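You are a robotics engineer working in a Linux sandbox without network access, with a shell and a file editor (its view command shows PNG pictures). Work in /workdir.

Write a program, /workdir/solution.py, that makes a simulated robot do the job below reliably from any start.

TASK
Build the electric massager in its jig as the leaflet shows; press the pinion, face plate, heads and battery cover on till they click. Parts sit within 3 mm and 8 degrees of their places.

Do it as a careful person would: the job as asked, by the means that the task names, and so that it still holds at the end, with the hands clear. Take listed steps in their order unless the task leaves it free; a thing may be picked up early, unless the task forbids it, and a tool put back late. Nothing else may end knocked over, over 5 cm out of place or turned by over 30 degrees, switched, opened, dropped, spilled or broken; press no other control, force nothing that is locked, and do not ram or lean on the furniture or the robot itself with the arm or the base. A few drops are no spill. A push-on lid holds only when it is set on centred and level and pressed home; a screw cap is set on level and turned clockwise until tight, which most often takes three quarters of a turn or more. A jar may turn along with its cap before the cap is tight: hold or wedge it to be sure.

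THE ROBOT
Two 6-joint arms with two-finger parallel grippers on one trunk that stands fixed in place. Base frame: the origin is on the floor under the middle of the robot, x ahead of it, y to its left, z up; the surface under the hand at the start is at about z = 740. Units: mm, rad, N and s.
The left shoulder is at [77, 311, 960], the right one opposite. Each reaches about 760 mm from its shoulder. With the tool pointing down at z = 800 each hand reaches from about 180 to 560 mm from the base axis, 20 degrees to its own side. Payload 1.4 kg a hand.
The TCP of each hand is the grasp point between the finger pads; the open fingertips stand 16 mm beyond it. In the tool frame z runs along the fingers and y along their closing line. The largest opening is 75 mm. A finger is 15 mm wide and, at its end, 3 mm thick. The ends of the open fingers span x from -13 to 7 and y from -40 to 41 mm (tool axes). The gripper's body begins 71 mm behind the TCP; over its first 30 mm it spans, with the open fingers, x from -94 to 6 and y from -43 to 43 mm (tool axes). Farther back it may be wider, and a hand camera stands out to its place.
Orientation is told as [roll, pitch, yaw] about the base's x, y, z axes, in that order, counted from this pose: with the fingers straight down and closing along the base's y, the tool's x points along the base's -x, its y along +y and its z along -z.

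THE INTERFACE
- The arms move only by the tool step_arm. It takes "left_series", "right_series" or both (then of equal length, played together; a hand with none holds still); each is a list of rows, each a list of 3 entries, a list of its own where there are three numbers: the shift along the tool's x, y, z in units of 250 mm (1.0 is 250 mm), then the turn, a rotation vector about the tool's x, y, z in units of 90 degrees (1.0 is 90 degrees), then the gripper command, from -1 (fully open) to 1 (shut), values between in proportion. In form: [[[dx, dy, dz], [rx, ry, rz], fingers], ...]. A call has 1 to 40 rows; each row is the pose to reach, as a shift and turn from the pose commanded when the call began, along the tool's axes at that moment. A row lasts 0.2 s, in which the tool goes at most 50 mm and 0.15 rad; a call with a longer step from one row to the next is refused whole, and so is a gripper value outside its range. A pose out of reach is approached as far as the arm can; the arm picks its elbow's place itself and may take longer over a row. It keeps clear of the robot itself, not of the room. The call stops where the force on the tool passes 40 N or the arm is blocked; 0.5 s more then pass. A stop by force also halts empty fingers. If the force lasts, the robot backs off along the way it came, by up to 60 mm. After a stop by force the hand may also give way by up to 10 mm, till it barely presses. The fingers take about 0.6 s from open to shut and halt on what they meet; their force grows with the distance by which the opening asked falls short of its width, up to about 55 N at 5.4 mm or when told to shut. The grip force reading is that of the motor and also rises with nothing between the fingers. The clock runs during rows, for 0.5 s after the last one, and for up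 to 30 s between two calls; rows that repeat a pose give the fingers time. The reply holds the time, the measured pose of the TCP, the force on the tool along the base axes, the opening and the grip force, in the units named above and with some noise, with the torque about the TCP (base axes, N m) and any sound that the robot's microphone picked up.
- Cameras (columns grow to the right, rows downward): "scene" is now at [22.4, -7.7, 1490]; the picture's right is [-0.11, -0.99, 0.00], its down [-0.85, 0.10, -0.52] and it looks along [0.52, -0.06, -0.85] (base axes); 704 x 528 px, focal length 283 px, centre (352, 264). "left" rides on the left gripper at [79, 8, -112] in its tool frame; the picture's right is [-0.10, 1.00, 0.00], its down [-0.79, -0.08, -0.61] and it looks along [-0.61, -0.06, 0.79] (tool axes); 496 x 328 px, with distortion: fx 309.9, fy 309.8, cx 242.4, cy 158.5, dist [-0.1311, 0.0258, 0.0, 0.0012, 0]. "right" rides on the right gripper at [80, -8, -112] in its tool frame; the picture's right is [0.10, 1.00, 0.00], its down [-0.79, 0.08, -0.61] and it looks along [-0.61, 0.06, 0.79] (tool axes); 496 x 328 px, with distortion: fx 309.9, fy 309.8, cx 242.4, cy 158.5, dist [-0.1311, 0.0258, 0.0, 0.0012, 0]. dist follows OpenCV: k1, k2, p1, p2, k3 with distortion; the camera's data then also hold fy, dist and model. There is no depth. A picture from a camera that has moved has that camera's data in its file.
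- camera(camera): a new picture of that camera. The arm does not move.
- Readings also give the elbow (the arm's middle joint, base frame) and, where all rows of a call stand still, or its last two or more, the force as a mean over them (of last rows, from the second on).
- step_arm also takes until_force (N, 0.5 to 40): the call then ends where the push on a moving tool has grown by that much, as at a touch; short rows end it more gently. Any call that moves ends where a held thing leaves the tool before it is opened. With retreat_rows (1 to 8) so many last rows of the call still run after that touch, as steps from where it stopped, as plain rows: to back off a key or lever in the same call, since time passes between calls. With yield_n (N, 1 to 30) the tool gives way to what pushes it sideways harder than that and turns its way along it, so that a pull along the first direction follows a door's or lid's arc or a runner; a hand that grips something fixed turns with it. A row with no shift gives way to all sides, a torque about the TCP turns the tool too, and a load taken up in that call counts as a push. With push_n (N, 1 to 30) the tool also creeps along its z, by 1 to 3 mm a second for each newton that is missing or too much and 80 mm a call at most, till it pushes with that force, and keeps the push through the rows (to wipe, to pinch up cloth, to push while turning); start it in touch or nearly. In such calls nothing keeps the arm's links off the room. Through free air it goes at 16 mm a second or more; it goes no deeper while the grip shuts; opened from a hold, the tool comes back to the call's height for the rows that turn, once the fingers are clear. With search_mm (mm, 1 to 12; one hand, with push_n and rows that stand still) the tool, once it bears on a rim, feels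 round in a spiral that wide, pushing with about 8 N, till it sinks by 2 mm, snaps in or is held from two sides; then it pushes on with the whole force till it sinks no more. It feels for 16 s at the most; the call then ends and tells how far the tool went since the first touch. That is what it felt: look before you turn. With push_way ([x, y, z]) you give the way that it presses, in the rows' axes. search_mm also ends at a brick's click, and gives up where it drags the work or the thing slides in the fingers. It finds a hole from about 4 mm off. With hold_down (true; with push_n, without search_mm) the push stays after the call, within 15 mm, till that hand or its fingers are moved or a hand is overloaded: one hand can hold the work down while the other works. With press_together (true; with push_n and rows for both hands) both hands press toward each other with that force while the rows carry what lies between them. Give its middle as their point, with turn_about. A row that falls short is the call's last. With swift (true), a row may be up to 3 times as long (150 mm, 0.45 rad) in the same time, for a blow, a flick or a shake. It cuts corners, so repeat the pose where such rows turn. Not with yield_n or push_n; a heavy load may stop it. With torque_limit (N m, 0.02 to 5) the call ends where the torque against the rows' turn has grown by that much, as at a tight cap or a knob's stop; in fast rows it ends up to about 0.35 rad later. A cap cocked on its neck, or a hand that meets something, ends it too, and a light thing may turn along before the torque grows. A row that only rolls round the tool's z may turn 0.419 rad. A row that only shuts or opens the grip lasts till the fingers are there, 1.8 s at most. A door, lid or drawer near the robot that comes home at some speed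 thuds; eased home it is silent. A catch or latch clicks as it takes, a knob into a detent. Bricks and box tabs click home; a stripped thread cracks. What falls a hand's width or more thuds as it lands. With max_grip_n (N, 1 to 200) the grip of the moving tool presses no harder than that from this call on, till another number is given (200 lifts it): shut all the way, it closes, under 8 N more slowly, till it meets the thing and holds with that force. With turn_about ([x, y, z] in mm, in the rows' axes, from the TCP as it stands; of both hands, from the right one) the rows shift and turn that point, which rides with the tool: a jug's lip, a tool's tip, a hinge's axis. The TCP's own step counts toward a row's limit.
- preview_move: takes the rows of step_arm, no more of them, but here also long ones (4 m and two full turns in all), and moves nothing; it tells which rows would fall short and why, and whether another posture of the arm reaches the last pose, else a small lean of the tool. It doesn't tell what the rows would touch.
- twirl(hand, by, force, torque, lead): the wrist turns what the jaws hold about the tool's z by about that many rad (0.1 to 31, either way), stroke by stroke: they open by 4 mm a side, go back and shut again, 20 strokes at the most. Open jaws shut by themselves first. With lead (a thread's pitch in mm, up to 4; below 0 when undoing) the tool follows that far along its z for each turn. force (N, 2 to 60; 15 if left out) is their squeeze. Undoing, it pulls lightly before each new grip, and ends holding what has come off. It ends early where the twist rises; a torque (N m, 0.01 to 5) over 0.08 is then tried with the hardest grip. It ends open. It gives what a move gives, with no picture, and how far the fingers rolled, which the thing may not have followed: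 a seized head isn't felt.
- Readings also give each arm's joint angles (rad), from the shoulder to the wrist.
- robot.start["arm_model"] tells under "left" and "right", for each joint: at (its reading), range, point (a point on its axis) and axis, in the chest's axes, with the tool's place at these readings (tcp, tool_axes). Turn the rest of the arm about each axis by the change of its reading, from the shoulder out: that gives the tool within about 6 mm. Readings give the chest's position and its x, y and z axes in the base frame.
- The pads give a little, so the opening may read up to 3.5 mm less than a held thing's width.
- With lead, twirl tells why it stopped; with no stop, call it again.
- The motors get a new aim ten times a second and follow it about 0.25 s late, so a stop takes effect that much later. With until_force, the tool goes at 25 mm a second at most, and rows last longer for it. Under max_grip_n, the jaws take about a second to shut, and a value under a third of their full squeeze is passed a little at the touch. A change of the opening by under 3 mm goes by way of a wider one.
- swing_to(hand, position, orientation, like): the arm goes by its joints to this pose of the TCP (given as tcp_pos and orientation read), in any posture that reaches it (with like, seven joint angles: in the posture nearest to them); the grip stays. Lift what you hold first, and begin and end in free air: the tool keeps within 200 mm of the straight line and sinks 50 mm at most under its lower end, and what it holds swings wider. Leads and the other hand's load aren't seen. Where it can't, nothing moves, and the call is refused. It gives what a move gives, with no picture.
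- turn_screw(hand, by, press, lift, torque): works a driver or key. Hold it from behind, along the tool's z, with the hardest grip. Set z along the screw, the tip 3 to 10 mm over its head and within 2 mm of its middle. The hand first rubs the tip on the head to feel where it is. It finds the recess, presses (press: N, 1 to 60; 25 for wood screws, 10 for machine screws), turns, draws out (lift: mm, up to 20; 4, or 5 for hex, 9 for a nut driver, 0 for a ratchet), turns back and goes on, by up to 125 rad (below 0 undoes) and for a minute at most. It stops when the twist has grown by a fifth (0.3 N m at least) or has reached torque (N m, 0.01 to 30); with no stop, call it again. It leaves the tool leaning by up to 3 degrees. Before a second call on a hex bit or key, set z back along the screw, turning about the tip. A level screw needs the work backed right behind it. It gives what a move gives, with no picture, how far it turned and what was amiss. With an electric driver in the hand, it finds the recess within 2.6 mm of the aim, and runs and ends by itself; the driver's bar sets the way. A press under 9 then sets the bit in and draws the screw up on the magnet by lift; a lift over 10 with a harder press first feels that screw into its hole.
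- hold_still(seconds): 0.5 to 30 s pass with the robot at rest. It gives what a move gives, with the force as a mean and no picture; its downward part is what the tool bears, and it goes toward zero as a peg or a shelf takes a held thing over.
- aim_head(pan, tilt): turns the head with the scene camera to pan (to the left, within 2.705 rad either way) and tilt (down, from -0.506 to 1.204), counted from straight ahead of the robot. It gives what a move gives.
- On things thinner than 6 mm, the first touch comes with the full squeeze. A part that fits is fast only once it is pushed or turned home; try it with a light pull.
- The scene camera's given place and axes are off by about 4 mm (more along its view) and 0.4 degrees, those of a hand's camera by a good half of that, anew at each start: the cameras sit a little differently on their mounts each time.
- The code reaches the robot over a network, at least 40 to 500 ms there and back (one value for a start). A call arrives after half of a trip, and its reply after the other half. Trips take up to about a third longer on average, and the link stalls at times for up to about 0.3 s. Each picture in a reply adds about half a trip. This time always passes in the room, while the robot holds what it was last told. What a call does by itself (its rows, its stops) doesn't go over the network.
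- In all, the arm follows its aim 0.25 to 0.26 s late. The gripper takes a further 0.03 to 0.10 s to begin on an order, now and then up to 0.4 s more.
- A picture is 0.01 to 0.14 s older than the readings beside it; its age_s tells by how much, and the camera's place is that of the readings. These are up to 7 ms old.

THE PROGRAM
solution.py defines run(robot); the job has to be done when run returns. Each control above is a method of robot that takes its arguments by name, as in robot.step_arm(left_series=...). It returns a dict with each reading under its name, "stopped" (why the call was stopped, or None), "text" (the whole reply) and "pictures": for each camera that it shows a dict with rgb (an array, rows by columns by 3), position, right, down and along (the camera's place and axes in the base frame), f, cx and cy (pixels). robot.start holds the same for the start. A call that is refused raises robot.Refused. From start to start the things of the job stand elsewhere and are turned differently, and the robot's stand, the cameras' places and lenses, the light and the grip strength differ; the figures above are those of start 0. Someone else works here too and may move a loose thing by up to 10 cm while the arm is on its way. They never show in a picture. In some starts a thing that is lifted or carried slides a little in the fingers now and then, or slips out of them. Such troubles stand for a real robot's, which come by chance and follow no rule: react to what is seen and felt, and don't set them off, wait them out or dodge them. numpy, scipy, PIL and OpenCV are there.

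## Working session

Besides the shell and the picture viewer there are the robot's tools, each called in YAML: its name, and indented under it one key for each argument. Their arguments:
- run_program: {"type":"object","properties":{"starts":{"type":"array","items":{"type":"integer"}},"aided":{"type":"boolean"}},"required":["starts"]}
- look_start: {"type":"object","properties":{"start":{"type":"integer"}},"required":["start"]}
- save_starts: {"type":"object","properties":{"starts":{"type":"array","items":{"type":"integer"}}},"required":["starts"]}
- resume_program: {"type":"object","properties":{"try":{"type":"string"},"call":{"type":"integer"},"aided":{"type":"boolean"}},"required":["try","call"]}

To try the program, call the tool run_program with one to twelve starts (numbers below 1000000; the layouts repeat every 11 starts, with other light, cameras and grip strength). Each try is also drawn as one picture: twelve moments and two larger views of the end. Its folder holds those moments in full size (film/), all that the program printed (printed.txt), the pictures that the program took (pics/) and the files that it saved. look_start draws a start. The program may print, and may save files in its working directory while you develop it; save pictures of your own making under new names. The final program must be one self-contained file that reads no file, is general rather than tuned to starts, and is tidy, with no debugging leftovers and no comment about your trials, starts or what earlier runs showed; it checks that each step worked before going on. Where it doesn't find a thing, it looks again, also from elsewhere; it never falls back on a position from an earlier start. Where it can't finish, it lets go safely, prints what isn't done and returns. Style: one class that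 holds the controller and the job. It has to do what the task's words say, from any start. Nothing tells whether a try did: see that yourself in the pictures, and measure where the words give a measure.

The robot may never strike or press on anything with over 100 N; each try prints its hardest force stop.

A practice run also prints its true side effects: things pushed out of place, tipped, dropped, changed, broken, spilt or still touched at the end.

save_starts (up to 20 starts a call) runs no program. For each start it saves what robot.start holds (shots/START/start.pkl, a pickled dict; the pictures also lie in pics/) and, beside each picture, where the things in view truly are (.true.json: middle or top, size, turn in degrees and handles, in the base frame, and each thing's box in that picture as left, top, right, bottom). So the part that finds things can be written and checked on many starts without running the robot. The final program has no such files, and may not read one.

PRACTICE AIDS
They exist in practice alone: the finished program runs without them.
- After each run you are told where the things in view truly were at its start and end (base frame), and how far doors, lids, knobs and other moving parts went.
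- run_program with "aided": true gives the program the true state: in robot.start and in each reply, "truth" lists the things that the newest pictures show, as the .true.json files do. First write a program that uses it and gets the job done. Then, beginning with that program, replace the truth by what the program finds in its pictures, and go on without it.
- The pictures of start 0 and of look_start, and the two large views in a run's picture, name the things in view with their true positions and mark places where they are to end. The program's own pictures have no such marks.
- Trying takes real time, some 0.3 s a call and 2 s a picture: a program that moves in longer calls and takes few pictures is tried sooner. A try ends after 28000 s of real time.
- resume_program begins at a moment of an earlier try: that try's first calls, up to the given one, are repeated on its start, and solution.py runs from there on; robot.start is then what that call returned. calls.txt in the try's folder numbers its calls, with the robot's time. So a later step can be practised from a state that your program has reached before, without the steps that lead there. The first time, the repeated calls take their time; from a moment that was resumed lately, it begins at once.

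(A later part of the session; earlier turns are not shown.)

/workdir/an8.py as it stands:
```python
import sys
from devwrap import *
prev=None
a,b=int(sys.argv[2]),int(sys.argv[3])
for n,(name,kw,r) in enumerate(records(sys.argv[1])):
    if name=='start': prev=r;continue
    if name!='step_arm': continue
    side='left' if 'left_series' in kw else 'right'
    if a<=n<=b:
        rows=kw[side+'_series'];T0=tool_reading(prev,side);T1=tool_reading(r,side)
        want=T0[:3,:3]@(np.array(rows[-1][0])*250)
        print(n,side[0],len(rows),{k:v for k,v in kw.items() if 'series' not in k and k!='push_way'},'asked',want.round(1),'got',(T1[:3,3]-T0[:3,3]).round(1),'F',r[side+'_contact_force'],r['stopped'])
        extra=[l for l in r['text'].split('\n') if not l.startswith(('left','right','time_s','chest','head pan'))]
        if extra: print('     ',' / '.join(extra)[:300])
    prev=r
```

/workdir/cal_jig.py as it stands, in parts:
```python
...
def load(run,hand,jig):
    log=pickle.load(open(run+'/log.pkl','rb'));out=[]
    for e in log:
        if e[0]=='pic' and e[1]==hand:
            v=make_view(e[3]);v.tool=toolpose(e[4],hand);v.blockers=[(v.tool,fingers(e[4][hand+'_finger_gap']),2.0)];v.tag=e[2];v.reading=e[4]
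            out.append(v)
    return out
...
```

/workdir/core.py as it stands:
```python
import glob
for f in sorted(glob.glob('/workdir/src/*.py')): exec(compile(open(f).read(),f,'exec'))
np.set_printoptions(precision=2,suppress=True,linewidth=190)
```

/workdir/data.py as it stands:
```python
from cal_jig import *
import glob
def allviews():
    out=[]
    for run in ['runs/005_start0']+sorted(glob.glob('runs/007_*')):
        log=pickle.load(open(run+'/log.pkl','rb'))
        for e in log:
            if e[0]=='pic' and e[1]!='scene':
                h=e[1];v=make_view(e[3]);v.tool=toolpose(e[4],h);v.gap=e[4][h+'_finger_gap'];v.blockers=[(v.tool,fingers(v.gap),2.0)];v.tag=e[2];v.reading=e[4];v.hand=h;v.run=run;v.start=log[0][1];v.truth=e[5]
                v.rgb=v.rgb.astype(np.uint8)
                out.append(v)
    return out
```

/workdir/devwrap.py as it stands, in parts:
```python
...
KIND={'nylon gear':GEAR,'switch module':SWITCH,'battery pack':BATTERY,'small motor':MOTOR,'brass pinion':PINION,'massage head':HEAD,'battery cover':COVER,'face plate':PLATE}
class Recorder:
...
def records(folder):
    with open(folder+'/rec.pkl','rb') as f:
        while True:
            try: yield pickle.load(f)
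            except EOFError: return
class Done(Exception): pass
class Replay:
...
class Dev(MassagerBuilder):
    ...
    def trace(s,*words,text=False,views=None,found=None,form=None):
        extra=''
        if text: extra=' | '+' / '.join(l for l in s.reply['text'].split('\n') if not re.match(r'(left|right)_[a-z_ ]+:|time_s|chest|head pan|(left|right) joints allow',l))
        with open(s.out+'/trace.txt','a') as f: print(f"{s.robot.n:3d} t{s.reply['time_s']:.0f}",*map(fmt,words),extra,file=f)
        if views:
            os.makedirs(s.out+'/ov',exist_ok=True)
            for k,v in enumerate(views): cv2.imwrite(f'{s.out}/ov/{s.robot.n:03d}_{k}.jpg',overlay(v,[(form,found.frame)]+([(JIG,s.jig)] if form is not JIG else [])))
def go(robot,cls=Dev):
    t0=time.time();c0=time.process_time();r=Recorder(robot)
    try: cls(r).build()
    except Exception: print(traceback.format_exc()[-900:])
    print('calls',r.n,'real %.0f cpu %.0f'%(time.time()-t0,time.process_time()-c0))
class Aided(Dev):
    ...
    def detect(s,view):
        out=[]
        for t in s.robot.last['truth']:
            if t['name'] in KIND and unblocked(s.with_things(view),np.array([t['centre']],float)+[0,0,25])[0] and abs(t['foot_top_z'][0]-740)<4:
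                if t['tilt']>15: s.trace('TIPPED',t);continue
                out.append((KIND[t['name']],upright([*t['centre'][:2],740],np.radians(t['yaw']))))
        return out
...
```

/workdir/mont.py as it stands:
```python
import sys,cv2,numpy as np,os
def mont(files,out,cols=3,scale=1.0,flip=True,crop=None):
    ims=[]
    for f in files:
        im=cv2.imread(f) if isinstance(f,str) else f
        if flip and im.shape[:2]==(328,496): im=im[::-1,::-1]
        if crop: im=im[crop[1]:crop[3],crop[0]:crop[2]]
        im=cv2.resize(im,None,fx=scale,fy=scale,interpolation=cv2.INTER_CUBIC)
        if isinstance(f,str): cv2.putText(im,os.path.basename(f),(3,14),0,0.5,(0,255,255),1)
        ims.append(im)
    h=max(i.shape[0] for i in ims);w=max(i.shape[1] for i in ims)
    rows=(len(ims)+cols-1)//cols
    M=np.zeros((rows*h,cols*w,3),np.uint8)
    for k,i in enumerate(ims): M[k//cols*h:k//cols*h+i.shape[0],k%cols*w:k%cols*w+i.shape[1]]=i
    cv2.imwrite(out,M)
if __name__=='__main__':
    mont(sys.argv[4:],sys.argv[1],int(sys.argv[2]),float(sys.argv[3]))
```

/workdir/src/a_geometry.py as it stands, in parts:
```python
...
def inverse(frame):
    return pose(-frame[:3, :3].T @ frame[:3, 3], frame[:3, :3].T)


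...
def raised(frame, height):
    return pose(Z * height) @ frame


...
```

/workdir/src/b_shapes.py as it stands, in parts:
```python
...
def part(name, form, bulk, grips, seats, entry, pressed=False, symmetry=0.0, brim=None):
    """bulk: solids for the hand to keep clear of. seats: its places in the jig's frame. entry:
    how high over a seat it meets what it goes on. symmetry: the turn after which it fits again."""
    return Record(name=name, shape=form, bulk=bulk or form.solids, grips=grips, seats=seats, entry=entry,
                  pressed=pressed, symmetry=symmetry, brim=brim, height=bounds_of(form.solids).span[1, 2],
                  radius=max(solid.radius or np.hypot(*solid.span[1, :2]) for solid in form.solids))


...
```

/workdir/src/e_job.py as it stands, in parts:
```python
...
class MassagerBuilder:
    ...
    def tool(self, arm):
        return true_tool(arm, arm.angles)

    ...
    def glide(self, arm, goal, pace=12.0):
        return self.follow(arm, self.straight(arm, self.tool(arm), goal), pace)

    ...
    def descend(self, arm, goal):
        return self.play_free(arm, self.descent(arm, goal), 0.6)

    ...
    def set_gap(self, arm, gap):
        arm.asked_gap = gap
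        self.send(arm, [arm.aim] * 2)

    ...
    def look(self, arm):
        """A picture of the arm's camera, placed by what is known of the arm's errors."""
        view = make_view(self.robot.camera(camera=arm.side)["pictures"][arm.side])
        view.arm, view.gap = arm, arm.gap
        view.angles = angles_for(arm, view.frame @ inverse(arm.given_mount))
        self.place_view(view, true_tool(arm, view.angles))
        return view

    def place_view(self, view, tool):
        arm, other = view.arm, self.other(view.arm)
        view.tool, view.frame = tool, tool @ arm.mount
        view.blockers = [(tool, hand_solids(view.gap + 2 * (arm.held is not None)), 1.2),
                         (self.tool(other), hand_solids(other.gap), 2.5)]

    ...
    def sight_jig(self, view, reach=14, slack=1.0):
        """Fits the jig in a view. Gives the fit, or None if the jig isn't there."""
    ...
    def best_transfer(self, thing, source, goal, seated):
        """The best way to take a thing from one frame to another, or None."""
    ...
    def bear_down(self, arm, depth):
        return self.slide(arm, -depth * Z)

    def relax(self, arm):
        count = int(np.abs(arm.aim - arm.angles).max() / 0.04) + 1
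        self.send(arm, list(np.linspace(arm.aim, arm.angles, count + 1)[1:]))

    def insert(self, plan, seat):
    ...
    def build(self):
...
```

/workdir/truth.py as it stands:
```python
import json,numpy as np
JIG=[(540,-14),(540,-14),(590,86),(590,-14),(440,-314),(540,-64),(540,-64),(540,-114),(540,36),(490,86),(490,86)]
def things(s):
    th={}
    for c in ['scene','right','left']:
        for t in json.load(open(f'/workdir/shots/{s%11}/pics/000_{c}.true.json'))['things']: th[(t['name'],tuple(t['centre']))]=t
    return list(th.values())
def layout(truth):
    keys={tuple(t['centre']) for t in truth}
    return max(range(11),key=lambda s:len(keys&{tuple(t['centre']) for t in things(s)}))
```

View /workdir/v/m.png

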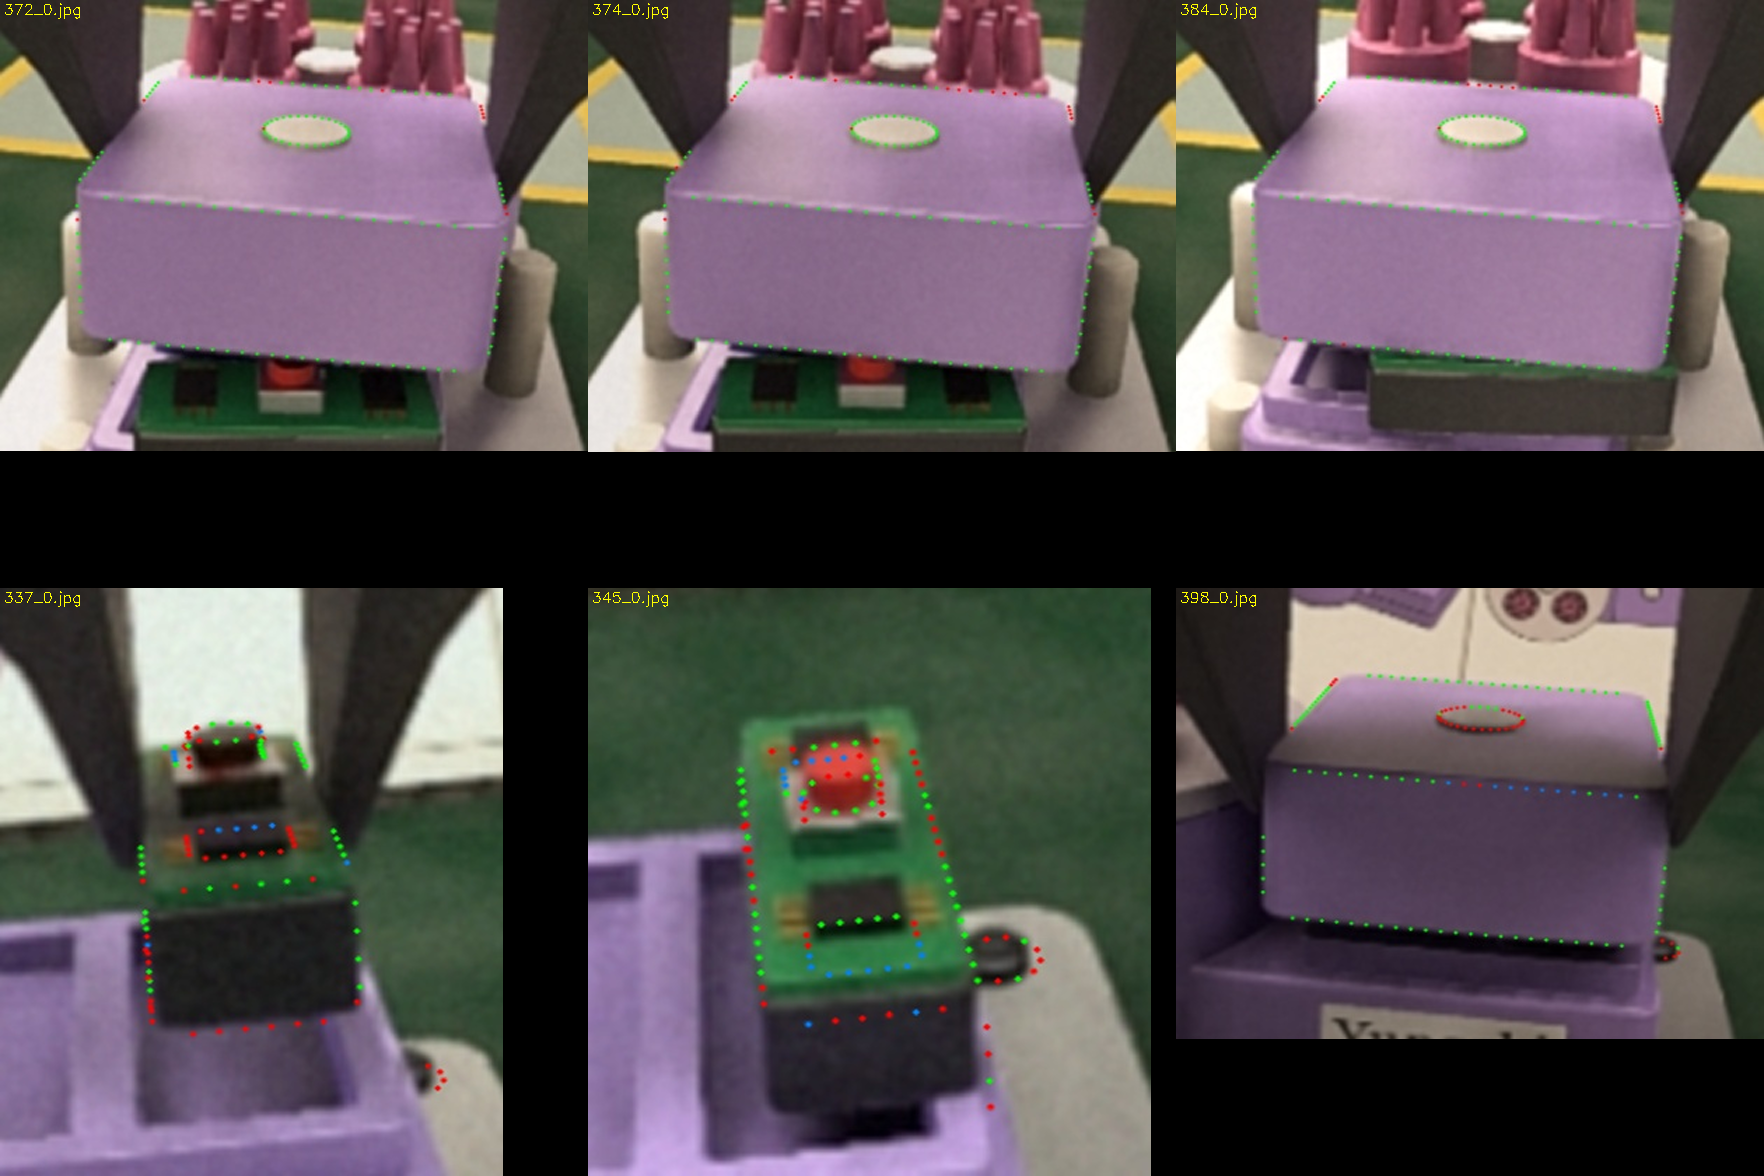

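```bash
cd /workdir && cat cal_parts.py | head -70; for s in 13 17 18 19 21 22; do echo $s $(grep -A4 "PLAN switch" runs/011_start$s/trace.txt | grep -E "sight" | awk '{print $1}'); done
```

```text
from data import *
import truth as T, sys
def teeth(count,root,tip,z,wr,wt,tone=0,spacing=0.8):
    out=[]
    for k in range(count):
        R=turn(Z*2*np.pi*k/count);half=np.pi/count
        c=[R@np.array([r*np.cos(a),r*np.sin(a),z]) for r,a in((root,-wr*half),(tip,-wt*half),(tip,wt*half),(root,wr*half),(root,(2-wr)*half))]
        for a,b in zip(c,c[1:]): out.append(line(a,b,np.cross(unit(b-a),Z),tone,9))
    return np.vstack(out)
def rod(eye,a,b,radius,faces,tone=0,spacing=2.0):
    a,b=np.array(a,float),np.array(b,float);d=unit(b-a);v=eye-a;v=v-d*(v@d);L=np.linalg.norm(v);out=[]
    for s in(-1,1):
        n=v/L*(radius/L)+s*np.sqrt(1-(radius/L)**2)*np.cross(d,v/L)
        e=line(a+n*radius,b+n*radius,n,tone,spacing)
        if all(n@f>=0 for f in faces): out.append(e)
    return np.vstack(out) if out else np.zeros((0,10))
def facing(e,eye,sign=1): return e[sign*((eye-e[:,:3])*e[:,6:9]).sum(1)>0]
P={};M={}
P['gear']=dict(tip=16,root=14.3,h=5,wr=.6,wt=.3,sr=5.5,top=26,tr=5.0,N=22)
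def gear(g):
    fixed=np.vstack([teeth(g['N'],g['root'],g['tip'],g['h'],g['wr'],g['wt'],1),teeth(g['N'],g['root'],g['tip'],0,g['wr'],g['wt'])])
    top=ring(g['tr'],g['top'],spacing=1.5)
    return Record(edges=lambda eye:np.vstack([fixed,facing(top,eye,-1),flanks(eye,g['sr'],6,24.6)]),solids=[cylinder(14.6,0,g['h']),cylinder(g['sr'],0,g['top']-.3)],period=2*np.pi/g['N'])
P['pinion']=dict(tip=8.5,root=6.8,h=5,wr=.6,wt=.3,sr=5.5,top=12,tr=5.2,br=1.8,N=12)
def pinion(g):
    fixed=np.vstack([teeth(g['N'],g['root'],g['tip'],g['h'],g['wr'],g['wt']),teeth(g['N'],g['root'],g['tip'],0,g['wr'],g['wt']),ring(g['br'],g['top'],tone=-1)])
    top=ring(g['tr'],g['top'],spacing=1.5)
    return Record(edges=lambda eye:np.vstack([fixed,facing(top,eye,-1),flanks(eye,g['sr'],5.8,11,spacing=1.0)]),solids=[cylinder(7.1,0,g['h']),cylinder(g['sr'],0,g['top']-.3)],period=2*np.pi/g['N'])
P['head']=dict(r=13,h=9,nr=9.3,r0=3.3,r1=1.4,top=24,ctop=22,z0=0.2)
def cone(eye,r0,r1,low,high,x,y,n=5):
    a=flanks(eye,r0,low,low+1,x,y);b=flanks(eye,r1,high-1,high,x,y)
    return np.vstack([line(p[:3],q[:3],p[6:9],0,np.linalg.norm(p[:3]-q[:3])/n) for p,q in zip(a,b)])
def head(g):
    nubs=[(g['nr']*np.cos(a),g['nr']*np.sin(a)) for a in np.arange(7)*2*np.pi/7]
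    fixed=np.vstack([ring(g['r'],g['z0'],spacing=1.2),ring(g['r'],g['h'])]+[ring(g['r1'],g['top'],x,y,1)[::2] for x,y in nubs])
    solids=[cylinder(g['r'],0,g['h'])]+[cylinder(r,g['h'],z,x,y) for x,y in nubs+[(0,0)] for r,z in((1.5,23.5),(2.4,16.5))]
    return Record(edges=lambda eye:np.vstack([fixed,flanks(eye,g['r'],1,8,spacing=1.0)]+[cone(eye,g['r0'],g['r1'],g['h'],g['top'],x,y) for x,y in nubs]),solids=solids,period=2*np.pi/7)
P['motor']=dict(r=12,top=30,tr=11.7,foot=3,cr=4,cz=31,sr=1.7,sz=40,fr=11.8)
def motor(g):
    fixed=np.vstack([ring(g['tr'],g['top']),ring(g['r'],g['foot']),ring(g['fr'],0),ring(g['cr'],g['cz'],spacing=1.2),ring(g['sr']-.3,g['sz'])])
    return Record(edges=lambda eye:np.vstack([fixed,flanks(eye,g['r'],2,28),flanks(eye,g['sr'],32,39,spacing=1.0)]),solids=[cylinder(g['r'],0,g['top']-.2),cylinder(g['sr'],0,g['sz']-.3)],period=0)
P['battery']=dict(w=9,l=21,h=18,c=2,lw=6,ll=13,lz=18.1)
def rounded(eye,w,l,h,c,low=None):
    out=[];ext=np.array([w,l,h/2])-c
    for k in range(3):
        i,j=(k+1)%3,(k+2)%3;E=np.eye(3)
        for a in(-1,1):
            for b in(-1,1):
                m=Z*h/2+a*ext[i]*E[i]+b*ext[j]*E[j];L=[9,21,9][k]-2 if low is None else low[k]
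                out.append(rod(eye,m-L*E[k],m+L*E[k],c,(a*E[i],b*E[j])))
    return np.vstack(out)
def battery(g):
    fixed=rectangle(-g['lw'],g['lw'],-g['ll'],g['ll'],g['lz'],.5,1)
    return Record(edges=lambda eye:np.vstack([fixed,rounded(eye,g['w'],g['l'],g['h'],g['c'])]),solids=[block(-8.5,8.5,-20.5,20.5,.5,17.5)],period=np.pi)
P['switch']=dict(w=8,l=21,h=13,bw=8,bl=21,cy=13,cw=3.5,cl=3.5,cz=14,br=2.8,bz=18,z0=0)
def switch(g):
    chips=[rectangle(-g['cw'],g['cw'],s*g['cy']-g['cl'],s*g['cy']+g['cl'],g['cz'],.5,-1,1.5) for s in(-1,1)]
    fixed=np.vstack([rectangle(-g['w'],g['w'],-g['l'],g['l'],g['h'],2),rectangle(-g['bw'],g['bw'],-g['bl'],g['bl'],g['z0'],2),ring(g['br'],g['bz'])]+chips)
    def edges(eye):
        up=[rod(eye,(a*(g['bw']-1),b*(g['bl']-1),1),(a*(g['bw']-1),b*(g['bl']-1),11),1,(a*X,b*Y)) for a in(-1,1) for b in(-1,1)]
        return np.vstack([fixed,flanks(eye,g['br'],15.5,17.5,spacing=1)]+up)
    return Record(edges=edges,solids=[block(-7.9,7.9,-20.9,20.9,0,g['h']),cylinder(g['br'],0,g['bz']),block(-4,4,-4,4,0,15)],period=np.pi)
P['cover']=dict(w=27,l=28,h=21,dr=5.5,dz=22,c=3,bw=27,bl=28)
def cover(g):
    fixed=np.vstack([rectangle(-g['w'],g['w'],-g['l'],g['l'],g['h'],3.5),rectangle(-g['bw'],g['bw'],-g['bl'],g['bl'],0,3.5),ring(g['dr'],g['dz'],spacing=1.2)])
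    def edges(eye):
        c=g['c'];up=[rod(eye,(a*(g['bw']-c),b*(g['bl']-c),1),(a*(g['bw']-c),b*(g['bl']-c),19),c,(a*X,b*Y)) for a in(-1,1) for b in(-1,1)]
        return np.vstack([fixed]+up)
    return Record(edges=edges,solids=[block(-26.3,26.3,-27,27,0,g['h']),block(-25.5,25.5,-27.8,27.8,0,g['h'])],period=np.pi)
P['plate']=dict(r=47,top=7,low=4,p=18,hr=7,kr=8,kz=19,ktr=7.5)
13 297 299 309 311 313
17 264 266
18 240 242 244
19 274 276
21 254 256
22 326 328 330
```

```bash
cd /workdir && sed -n 70,110p cal_parts.py; python3 mont.py v/m.png 4 1.15 runs/011_start13/ov/{297,299,311}_0.jpg runs/011_start17/ov/{264,266}_0.jpg runs/011_start18/ov/{240,244}_0.jpg runs/011_start19/ov/{274,276}_0.jpg runs/011_start21/ov/254_0.jpg runs/011_start22/ov/{326,330}_0.jpg
```

```text
P['plate']=dict(r=47,top=7,low=4,p=18,hr=7,kr=8,kz=19,ktr=7.5)
def plate(g):
    holes=[(a*g['p'],b*g['p']) for a in(-1,1) for b in(-1,1)]
    fixed=np.vstack([ring(g['r'],g['top'],tone=1),ring(g['r'],g['low'])]+[ring(g['hr'],g['top'],x,y,-1,1.5) for x,y in holes]+[ring(g['ktr'],g['kz']),ring(g['kr'],g['top'])])
    return Record(edges=lambda eye:np.vstack([fixed,flanks(eye,g['kr'],8,18)]),solids=[cylinder(g['r'],g['low'],g['top']),cylinder(g['kr'],0,g['kz']-.3)],period=np.pi/2)
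M=dict(gear=gear,pinion=pinion,head=head,motor=motor,battery=battery,switch=switch,cover=cover,plate=plate)
NAME={'nylon gear':'gear','switch module':'switch','battery pack':'battery','small motor':'motor','brass pinion':'pinion','massage head':'head','battery cover':'cover','face plate':'plate'}
def corrections(vs):
    jf=pickle.load(open('v/jigfits.pkl','rb'));C={}
    for i,r in jf.items():
        v=vs[i];s=int(v.run.split('start')[1]);J=pose([T.JIG[s%11][0],T.JIG[s%11][1]+28,739.6])
        if r.count>500: C.setdefault((v.run,v.hand),[]).append(inverse(v.tool)@J@inverse(r.frame)@v.tool)
    out={k:nudged(np.eye(4),np.median([difference(c,np.eye(4)) for c in L],0)) for k,L in C.items()}
    return out
def gather(vs,kind,maxd=260):
    C=corrections(vs);sh=M[kind](P[kind]);items=[]
    for i,v in enumerate(vs):
        if (v.run,v.hand) not in C: C[v.run,v.hand]=C[('runs/007_start11',v.hand)]
        back=v.tool@inverse(C[v.run,v.hand])@inverse(v.tool)
        for t in T.things(int(v.run.split('start')[1])):
            if NAME.get(t['name'])!=kind: continue
            true=upright([*t['centre'][:2],740],np.radians(t['yaw']));f0=back@true
            c=carry(f0,[0,0,t['size'][2]/2]);d=np.linalg.norm(c-v.frame[:3,3])
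            if d>maxd or not in_picture(v,project(v,c),25) or not unblocked(v,c[None])[0]: continue
            best=None
            ys=[0] if not sh.period or kind in('battery','switch','cover','plate') else np.arange(4)*sh.period/4
            for y in ys:
                for sc,f in best_shifts(v,sh,f0@upright([0,0,0],y),24,2):
                    r=fit(sh,[v],f,f,trust_of(6,6,6,1,1,3))
                    if best is None or r.match>best.match: best=r
            if best: items.append(Record(i=i,v=v,frame=best.frame,true=true,match=best.match,d=d,count=best.count))
    return items
if __name__=='__main__':
    vs=allviews();ims=[];R={}
    for kind in sys.argv[1:]:
        items=sorted(gather(vs,kind),key=lambda r:r.d);print(kind,[(int(r.d),round(r.match,2)) for r in items][:14])
        ims+=[draw(r.v,[(M[kind](P[kind]),r.frame)],6,size=280,pad=5) for r in items[:6]]
    mont(ims,'v/m.png',6)
```

View /workdir/v/m.png

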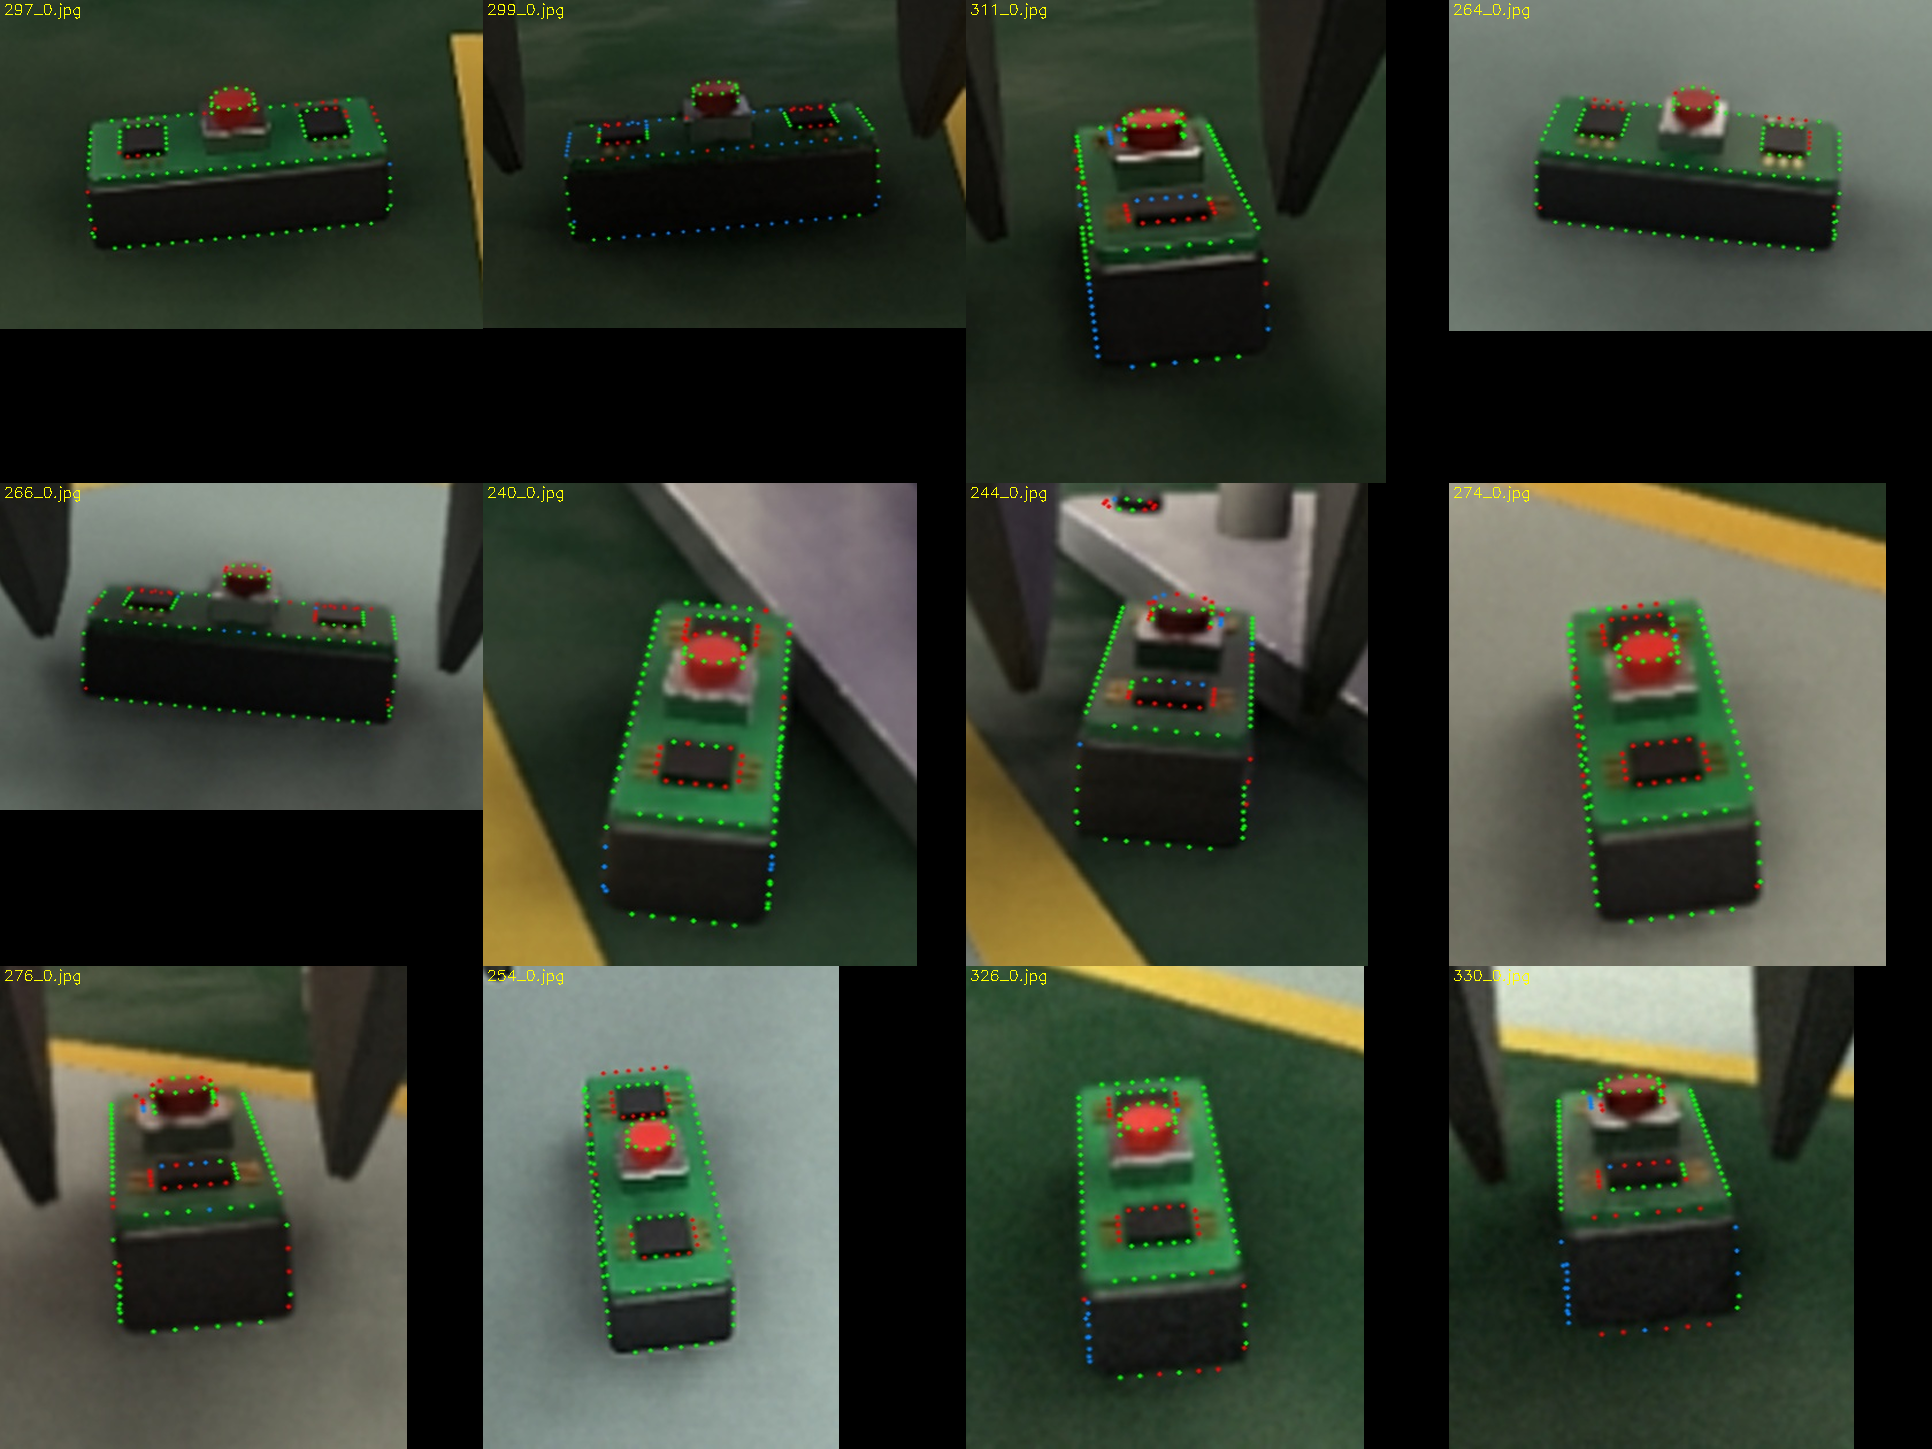

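```bash
cd /workdir && cat > an13.py <<'E'
import sys,glob
from devwrap import *
for d in sorted(glob.glob(sys.argv[1])):
    S=int(d.split('start')[1]);orig=T.things(S);new={};texts=set()
    for n,(name,kw,r) in enumerate(records(d)):
        for t in r.get('truth',[]):
            if t['name'] in KIND and abs(t['foot_top_z'][0]-740)<1.5 and min([np.linalg.norm(np.subtract(t['centre'],o['centre'])) for o in orig if o['name']==t['name']]+[999])>12:
                if all(np.linalg.norm(np.array(r2)-t['centre'])>25 for r2 in [last['left_tcp_pos'],last['right_tcp_pos']]) if n else 1: new.setdefault((t['name'][:8],tuple(int(x) for x in t['centre'])),n)
        if 'left_tcp_pos' in r: last=r
        if r.get('stopped'): texts.add((n,r['stopped'][:70]))
        if r.get('heard') not in(None,'snap'): texts.add((n,r['heard']))
    big=[]
    for l in open(d+'/trace.txt'):
        w=l.replace('[',' ').replace(']',' ').split()
        if w[2]=='held':
            a=np.array(w[6:12],float)+np.array(w[12:18],float)
            if np.linalg.norm(a[:3])>2.5 or np.abs(a[3:5]).max()>3: big.append((w[0],a.round(1).tolist()))
    print(S,[(k,v) for k,v in new.items()][:6],texts,big[:3])
E
python3 an13.py 'runs/011_*'
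```

```text
12 [] set() []
13 [(('switch m', (650, 485, 749)), 0), (('nylon ge', (487, 320, 753)), 164), (('face pla', (408, 122, 750)), 189), (('face pla', (409, 123, 749)), 192), (('switch m', (408, 44, 749)), 307), (('battery ', (390, -2, 751)), 361)] {(408, 'pop'), (384, 'pop')} [('403', [2.5, -0.3, 0.2, -0.5, 0.6, 0.4])]
14 [] {(208, 'stopped in row 10 (right hand): the force on the tool passed its limit')} []
15 [] set() []
16 [] set() [('276', [-2.0, -0.9, 1.8, 0.4, -0.6, 0.0])]
17 [(('brass pi', (648, 183, 746)), 63), (('brass pi', (647, 183, 746)), 88)] set() []
18 [] set() []
19 [(('nylon ge', (342, 222, 753)), 111), (('nylon ge', (339, 217, 753)), 112), (('nylon ge', (329, 193, 753)), 113), (('massage ', (368, 1, 752)), 202), (('massage ', (369, 2, 752)), 207)] {(314, 'pop')} [('263', [-2.4, -0.4, 1.7, -0.7, 0.2, 0.0]), ('305', [-2.5, -0.2, 0.6, -0.0, 0.2, -0.1])]
20 [] set() []
21 [] set() []
22 [(('massage ', (546, -290, 752)), 0), (('massage ', (635, -30, 752)), 261)] set() [('337', [2.6, 0.1, -0.1, -0.2, 1.0, 0.4])]
```

```bash
cd /workdir && awk '$1>=372 && $1<=412' runs/011_start13/trace.txt | cut -c1-140 | grep -v held; awk '$1>=305 && $1<=320' runs/011_start19/trace.txt | cut -c1-140| grep -v held; grep -E "PLAN.*False|set down" runs/011_start{13,19,22}/trace.txt | cut -c9-170; awk '$1>=150 && $1<=168' runs/011_start13/trace.txt | grep -E "PLAN|sight"| cut -c1-140; python3 an8.py runs/011_start13 382 385 | cut -c1-200
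```

```text
373 t818 sight 0.84 104 [-0.03 -0.02 -0.05 -0.29 -0.07 0.14] 
373 t818 grasp miss [1.4 -1.1 2.3 -0.23 0.05 0.12] 
375 t821 sight 0.83 104 [-0.11 -0.40 0.10 -0.15 -0.02 0.06] 
375 t821 grasp miss [0.96 -0.41 0.18 0.12 0.23 0.12] 
376 t824 gripped 16.8 58.3 
378 t830 align [1.1 -2.0 26.1 0.01 0.01 0.48] 
380 t834 align [0.50 1.2 9.4 0.00 -0.20 -0.33] 
381 t838 lowered [1.4 -0.26 2.1 -0.16 -0.36 -0.03] [-0.20 0.30 0.80]  
382 t840 home [2.2 -0.87 -0.57 -0.25 -0.48 0.02] [3.9 -0.60 4.0]  
386 t845 rests at [2.4 -0.15 -0.82 0.55 -0.14 0.17] 0.81 
386 t845 PLAN battery cover True right 54 40.0 [1.0 0.96] [14.5 1.6] 1.7 [496.0 -286.0] [592.5 36.2] 
389 t858 sight 0.87 168 [-1.7 -3.7 -0.14 -0.12 0.38 0.59] 
391 t862 sight 0.84 168 [0.04 -2.3 0.25 -0.22 0.25 -0.37] 
391 t862 grasp miss [0.48 -1.7 1.3 0.08 -0.47 -0.79] 
393 t865 sight 0.85 168 [0.18 -0.13 0.22 -0.10 0.11 -0.05] 
393 t865 grasp miss [-1.2 0.40 0.47 0.24 0.02 -0.01] 
394 t868 gripped 52.9 58.0 
396 t873 align [-1.3 0.56 23.5 -0.07 -0.57 0.47] 
398 t877 align [-2.5 2.1 10.1 -0.15 -0.59 0.06] 
400 t881 align [-0.84 1.1 7.9 0.18 0.29 0.24] 
401 t886 lowered [2.0 1.5 4.7 0.46 -0.65 -0.07] [1.0 -0.10 2.6]  
402 t887 urged [3.0 1.8 4.6 0.54 -0.83 -0.05] [-2.0 -1.0 3.0]  
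403 t887 depth shift 1.2 
403 t887 align [6.0 1.6 5.4 0.29 0.11 -0.08] 
404 t892 lowered [2.3 0.35 4.2 0.47 -0.26 -0.28] [-4.1 -3.0 3.4]  
405 t894 urged [2.0 0.72 0.60 0.35 -0.18 0.18] [0.00 0.60 3.3] snap 
409 t898 rests at [-0.84 -0.32 0.45 -0.01 -0.24 -0.21] 0.83 
305 t611 align [-1.5 1.8 23.4 -0.02 0.38 1.1] 
307 t615 align [-0.11 0.84 6.9 0.29 -0.38 -0.07] 
308 t619 lowered [0.82 -1.4 3.2 -0.15 -0.21 -0.15] [0.40 -0.30 2.4]  
309 t620 urged [2.4 -0.83 2.6 -0.06 -0.66 -0.00] [0.40 0.00 2.3]  
310 t620 depth shift -3.4 
310 t620 align [0.30 -1.0 4.0 -0.38 -0.71 -0.32] 
311 t625 lowered [0.57 -0.55 0.21 -0.03 -0.08 -0.19] [-1.3 1.2 1.4]  
312 t626 home [1.5 -0.76 0.33 -0.14 -0.30 -0.12] [-1.1 -0.10 2.3]  
316 t631 rests at [2.2 -0.09 -0.71 0.65 -0.53 0.57] 0.84 
316 t631 PLAN battery cover True right 56 40.0 [1.0 0.86] [14.5 8.6] 2.5 [384.0 -140.0] [541.8 -13.4] 
319 t642 sight 0.89 141 [0.27 -1.6 0.65 0.11 -0.10 0.58] 
_start13/trace.txt:145 t316 PLAN gear False left 12 50.0 [0.40 1.0] [9.6 10.6] 2.8 [736.0 376.0] [490.0 320.0] 
_start13/trace.txt:160 t350 set down [489.9 320.1 740.5] [-2.6 -0.50 4.7] 
_start13/trace.txt:179 t385 PLAN face plate False right 16 35.0 [0.83 1.0] [11.4 13.4] 2.9 [650.0 -94.0] [410.0 120.0] 
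_start13/trace.txt:190 t416 set down [411.3 122.1 742.6] [-1.7 -2.1 3.2] 
_start13/trace.txt:294 t629 PLAN switch False left 42 40.0 [0.99 1.0] [9.0 11.0] 2.3 [650.0 485.0] [410.0 40.0] 
_start13/trace.txt:303 t660 set down [410.0 40.6 738.3] [0.30 0.70 2.5] 
_start13/trace.txt:353 t763 PLAN battery False right 18 25.0 [1.0 1.0] [11.4 13.4] 2.1 [509.0 -53.0] [390.0 0.00] 
_start13/trace.txt:362 t792 set down [390.1 -0.38 739.9] [-0.50 -0.60 3.3] 
_start19/trace.txt:192 t379 PLAN head False right 26 44.0 [0.82 1.0] [5.0 7.0] 2.6 [672.0 -72.0] [370.0 0.00] 
_start19/trace.txt:203 t409 set down [368.9 -0.85 741.5] [-3.4 -2.6 6.5] 
151 t329 sight 0.81 148 [0.39 0.10 0.22 0.08 0.06 0.47] 
153 t333 sight 0.81 148 [0.03 0.11 -0.06 -0.07 0.04 -0.04] 
155 t336 sight 0.79 148 [0.35 0.44 -0.12 0.04 -0.05 -0.05] 
164 t355 sight 0.77 29 [0.08 -0.35 -0.71 -0.00 -0.01 -0.01] 
164 t355 PLAN gear True left 12 30.0 [1.0 1.0] [15.0 6.0] 2.9 [490.0 319.7] [574.4 95.3] 
166 t359 sight 0.74 149 [0.95 0.06 -2.7 0.01 0.15 1.3] 
168 t363 sight 0.67 138 [0.04 0.07 0.83 -0.09 0.04 16.0] 
382 l 3 {} asked [ 0.1 -0.1 -6.1] got [ 0.8 -0.6 -2.7] F [3.9, -0.6, 4.0] None
383 l 1 {} asked [ 4.3 -0.3 15.4] got [0.5 1.2 0.3] F [-1.9, 0.5, 0.2] None
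384 l 2 {} asked [0. 0. 0.] got [0.1 0.1 0.1] F [-0.9, 0.9, 0.2] None
      heard: pop
385 l 7 {} asked [ 1.8 -0.9 57.4] got [-1.   0.  42.6] F [-3.8, 2.5, -1.2] None
```

```bash
cd /workdir && python3 - <<'E'
from devwrap import *
for d,ns in (('13',(384,408)),('19',(314,))):
    last=None
    for n,(name,kw,r) in enumerate(records('runs/011_start'+d)):
        if n in ns: print(d,n,[l for l in r['text'].split('\n') if not l.startswith(('left','right','chest','head'))],r['left_finger_gap'],r['right_finger_gap'])
        if any(abs(n-k)<=4 for k in ns) and name=='camera':
            print(n,[(t['name'][-6:],t['centre'],t['tilt'],t['foot_top_z']) for t in r['truth'] if t['centre'][2]>770 and ('head' in t['name'] or 'batt' in t['name'] or 'hous' in t['name'] or 'switch' in t['name']or 'plate' in t['name'])])
    print(r.get('truth',[{}])[0])
E
tail -5 runs/011_start13/printed.txt; tail -3 runs/011_start13/calls.txt
```

```text
380 [('y pack', [589.0, 50.0, 797.0], 1, [788.0, 807.0]), ('module', [591.0, 26.0, 787.0], 0, [778.0, 796.0]), (' plate', [591.0, 115.0, 806.0], 0, [796.0, 815.0]), ('e head', [608.0, 97.0, 818.0], 2, [805.0, 830.0]), ('e head', [573.0, 97.0, 818.0], 2, [805.0, 830.0]), ('e head', [573.0, 133.0, 818.0], 2, [805.0, 830.0]), ('e head', [609.0, 133.0, 818.0], 2, [805.0, 830.0]), ('ousing', [591.0, 86.0, 775.0], 0, [748.0, 803.0])]
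13 384 ['time_s: 842.3', 'heard: pop'] 21.8 29.9
386 [('y pack', [591.0, 48.0, 787.0], 0, [778.0, 796.0]), ('module', [591.0, 25.0, 787.0], 0, [778.0, 796.0]), (' plate', [591.0, 115.0, 805.0], 0, [796.0, 815.0]), ('e head', [608.0, 96.0, 818.0], 2, [805.0, 830.0]), ('e head', [572.0, 96.0, 818.0], 2, [805.0, 830.0]), ('e head', [572.0, 132.0, 818.0], 2, [805.0, 830.0]), ('e head', [608.0, 132.0, 818.0], 2, [805.0, 830.0]), ('ousing', [590.0, 86.0, 775.0], 0, [748.0, 803.0])]
13 408 ['time_s: 898.5', 'heard: pop'] 21.8 58.0
409 [('y pack', [590.0, 47.0, 787.0], 0, [778.0, 796.0]), ('module', [590.0, 24.0, 787.0], 0, [778.0, 796.0]), (' plate', [590.0, 113.0, 806.0], 0, [796.0, 815.0]), ('e head', [608.0, 95.0, 818.0], 2, [805.0, 830.0]), ('e head', [572.0, 95.0, 818.0], 2, [805.0, 830.0]), ('e head', [572.0, 131.0, 818.0], 2, [805.0, 830.0]), ('e head', [608.0, 131.0, 818.0], 2, [805.0, 830.0]), (' cover', [590.0, 36.0, 789.0], 0, [778.0, 800.0]), ('ousing', [590.0, 85.0, 775.0], 0, [748.0, 803.0])]
{'name': 'small motor', 'centre': [590.0, 113.0, 776.0], 'size': [24.0, 24.0, 40.0], 'yaw': -67.0, 'tilt': 0, 'foot_top_z': [756.0, 796.0]}
310 [('y pack', [540.0, -2.0, 791.0], 0, [782.0, 800.0]), ('module', [540.0, -24.0, 787.0], 0, [778.0, 796.0]), (' plate', [541.0, 65.0, 806.0], 0, [796.0, 815.0]), ('e head', [559.0, 47.0, 818.0], 2, [805.0, 831.0]), ('e head', [523.0, 83.0, 818.0], 3, [805.0, 831.0]), ('e head', [523.0, 47.0, 818.0], 3, [805.0, 831.0]), ('e head', [559.0, 83.0, 818.0], 2, [805.0, 831.0]), ('ousing', [541.0, 36.0, 775.0], 0, [748.0, 803.0])]
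19 314 ['time_s: 628.8', 'heard: pop'] 21.8 29.8
316 [('y pack', [540.0, -2.0, 787.0], 0, [778.0, 796.0]), ('module', [540.0, -25.0, 787.0], 0, [778.0, 796.0]), (' plate', [541.0, 65.0, 805.0], 0, [796.0, 815.0]), ('e head', [558.0, 46.0, 818.0], 2, [805.0, 831.0]), ('e head', [522.0, 82.0, 818.0], 3, [805.0, 831.0]), ('e head', [522.0, 47.0, 818.0], 3, [805.0, 831.0]), ('e head', [558.0, 82.0, 818.0], 2, [805.0, 831.0]), ('ousing', [540.0, 36.0, 775.0], 0, [748.0, 803.0])]
{'name': 'small motor', 'centre': [541.0, 65.0, 776.0], 'size': [24.0, 24.0, 40.0], 'yaw': -118.0, 'tilt': 0, 'foot_top_z': [756.0, 796.0]}
done
calls 410 real 1640 cpu 36
408 898.5 s step_arm
409 899.0 s camera
410 905.5 s step_arm
```

```bash
cd /workdir && cp -r src v/src_011 && cat > mkstate.py <<'E'
import sys,tempfile
from devwrap import *
folder,upto=sys.argv[1],int(sys.argv[2])
class R(Replay):
    def __getattr__(s,name):
        f=Replay.__getattr__(s,name)
        def call(**kw):
            if s.n>=upto: raise Done('upto')
            s.last=f(**kw);return s.last
        return call
r=R(folder);b=Aided(r);b.trace=lambda *a,**k:None
try: b.build()
except Done as e: print(e,r.n)
st=dict(jig=b.jig,arms=[{k:v for k,v in vars(a).items() if k!='held'} for a in b.arms],things=[(t.part.name,t.frame,t.seat) for t in b.things],start=r.start)
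pickle.dump(st,open('v/state.pkl','wb'))
E
time python3 mkstate.py runs/011_start13 409
cat > solution.py <<'E'
import sys;sys.path.insert(0,'/workdir')
from devwrap import *
def run(robot):
    st=pickle.load(open('/workdir/v/state.pkl','rb'));r=Recorder(robot);now=robot.start;r.start=st['start']
    b=Aided(r);b.jig=st['jig']
    for a,d in zip(b.arms,st['arms']): vars(a).update(d)
    b.things=[Record(part=[p for p in LEAFLET_ORDER if p.name==n][0],frame=f,seat=s,relays=0) for n,f,s in st['things']]
    def z(word):
        t=r.camera(camera='scene')['truth'];t+=r.camera(camera=arm.side)['truth']
        print(word,sorted({(x['name'][-6:],x['centre'][2]) for x in t if x['centre'][2]>770}),b.reply.get('heard'))
    for thing in [t for t in b.things if t.part in(COVER,HEAD)][::-1]:
        b.known_room={};p=b.best_transfer(thing,thing.frame,thing.frame,True)
        if not p: print('no plan');continue
        arm=p.arm;g=thing.frame@p.grasp
        b.go(arm,raised(g,40),p.hold.width+6)
        for k in range(2):
            v=b.look(arm);h=b.sight_jig(v,25,2.0);b.place_view(v,b.jig@inverse(h.frame)@v.tool)
            off=v.tool@inverse(b.tool(arm));b.descend(arm,inverse(off)@raised(g,22 if k==0 else 2))
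        b.set_gap(arm,0);print(thing.part.name,p.hold.width,arm.gap,b.reply.get('heard'))
        b.glide(arm,raised(b.tool(arm),7),3);z('lifted');b.glide(arm,raised(b.tool(arm),-7),3);b.bear_down(arm,4);print(b.reply.get('heard'))
        b.relax(arm);b.set_gap(arm,p.hold.width+4);print(b.reply.get('heard'));b.glide(arm,raised(b.tool(arm),45))
E
```

```text
upto 409
real	0m26.841s
user	0m27.020s
sys	0m0.642s
```

resume_program:
  try: "011_start13"
  call: 409
  aided: true

```text
start 13: the program crashed; ended at 940 s after 16 calls; force stops 0; side effects: none; picture: runs/012_start13/film.png
truly, at the start (base frame, mm): small motor middle [524.0, 223.0, 760.0], turned -76.0 degrees; nylon gear middle [736.0, 376.0, 753.0], turned 104.0 degrees; nylon gear middle [587.0, 309.0, 753.0], turned 170.0 degrees; nylon gear middle [385.0, 62.0, 753.0], turned -16.0 degrees; nylon gear middle [441.0, 270.0, 753.0], turned -8.0 degrees; battery pack middle [509.0, -53.0, 749.0], turned -65.0 degrees; switch module middle [650.0, 485.0, 749.0], turned 12.0 degrees; face plate middle [650.0, -94.0, 749.0], turned 134.0 degrees; massage head middle [382.0, -15.0, 752.0], turned -8.0 degrees; massage head middle [546.0, -152.0, 752.0], turned 136.0 degrees; massage head middle [479.0, -120.0, 752.0], turned 33.0 degrees; massage head middle [464.0, 4.0, 752.0], turned 166.0 degrees; battery cover middle [496.0, -286.0, 751.0], turned 23.0 degrees
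truly, at the end (base frame, mm): nylon gear middle [572.0, 132.0, 800.0], turned 47.0 degrees; face plate middle [590.0, 114.0, 806.0], turned -180.0 degrees; massage head middle [608.0, 96.0, 818.0], turned 7.0 degrees; massage head middle [572.0, 96.0, 818.0], turned 158.0 degrees; massage head middle [571.0, 132.0, 818.0], turned 67.0 degrees; massage head middle [607.0, 132.0, 818.0], turned -162.0 degrees; battery cover middle [590.0, 37.0, 789.0], turned 90.0 degrees; massager housing middle [590.0, 86.0, 775.0], turned -90.0 degrees
no plan
head 26 24.5 None
lifted [(' cover', 789.0), (' plate', 806.0), ('e head', 818.0), ('e head', 823.0), ('eaflet', 873.0), ('n gear', 805.0), ('ousing', 775.0)] None
None
None
Traceback (most recent call last):
  File "solution.py", line 15, in run
    b.go(arm,raised(g,40),p.hold.width+6)
    ~~~~^^^^^^^^^^^^^^^^^^^^^^^^^^^^^^^^^
  File "/workdir/src/e_job.py", line 168, in go
    self.travel(arm, goal)
    ~~~~~~~~~~~^^^^^^^^^^^
  File "/workdir/src/e_job.py", line 152, in travel
    raise Setback(f"the {arm.side} arm was stopped on its way")
core.Setback: the left arm was stopped on its way
```

```bash
cd /workdir && cut -c1-300 runs/012_start13/trace.txt; cat > solution.py <<'E'
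import sys;sys.path.insert(0,'/workdir')
from devwrap import *
def run(robot):
    st=pickle.load(open('/workdir/v/state.pkl','rb'));r=Recorder(robot);now=robot.start;r.start=st['start']
    b=Aided(r);b.jig=st['jig']
    for a,d in zip(b.arms,st['arms']): vars(a).update(d)
    b.things=[Record(part=[p for p in LEAFLET_ORDER if p.name==n][0],frame=f,seat=s,relays=0) for n,f,s in st['things']]
    def z(word):
        t=r.camera(camera='scene')['truth'];t+=r.camera(camera=arm.side)['truth']
        print(word,sorted({(x['name'][-6:],x['centre'][2]) for x in t if 770<x['centre'][2]<860}),b.reply.get('heard'))
    def test(w,h):
        b.set_gap(arm,0);print('gap',arm.gap,b.reply.get('heard'))
        b.glide(arm,raised(b.tool(arm),h),3);z('lifted');b.glide(arm,raised(b.tool(arm),-h),3);b.bear_down(arm,4);print(b.reply.get('heard'))
        b.bear_down(arm,12);print('pressed',b.reply.get('heard'))
        b.relax(arm);b.set_gap(arm,w+4);print(b.reply.get('heard'));b.glide(arm,raised(b.tool(arm),45))
    arm=b.arms[1];b.glide(arm,raised(b.tool(arm),-39),4);test(54,8)
    for thing in [t for t in b.things if t.part in(HEAD,)][::-1][:1]:
        b.known_room={};p=b.best_transfer(thing,thing.frame,thing.frame,True)
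        if not p: print('no plan');continue
        arm=p.arm;g=thing.frame@p.grasp
        b.go(arm,raised(g,40),p.hold.width+6)
        for k in range(2):
            v=b.look(arm);h=b.sight_jig(v,25,2.0);b.place_view(v,b.jig@inverse(h.frame)@v.tool)
            off=v.tool@inverse(b.tool(arm));b.descend(arm,inverse(off)@raised(g,22 if k==0 else 2))
        test(26,18)
E
```

```text
 16 t940 INCOMPLETE None 32.5  | left hand out of reach, approached as far as the arm can: row 36 (row 36: joint 4 at its end (1 is at the shoulder); short by 10.0 mm and 0.07 rad)
```

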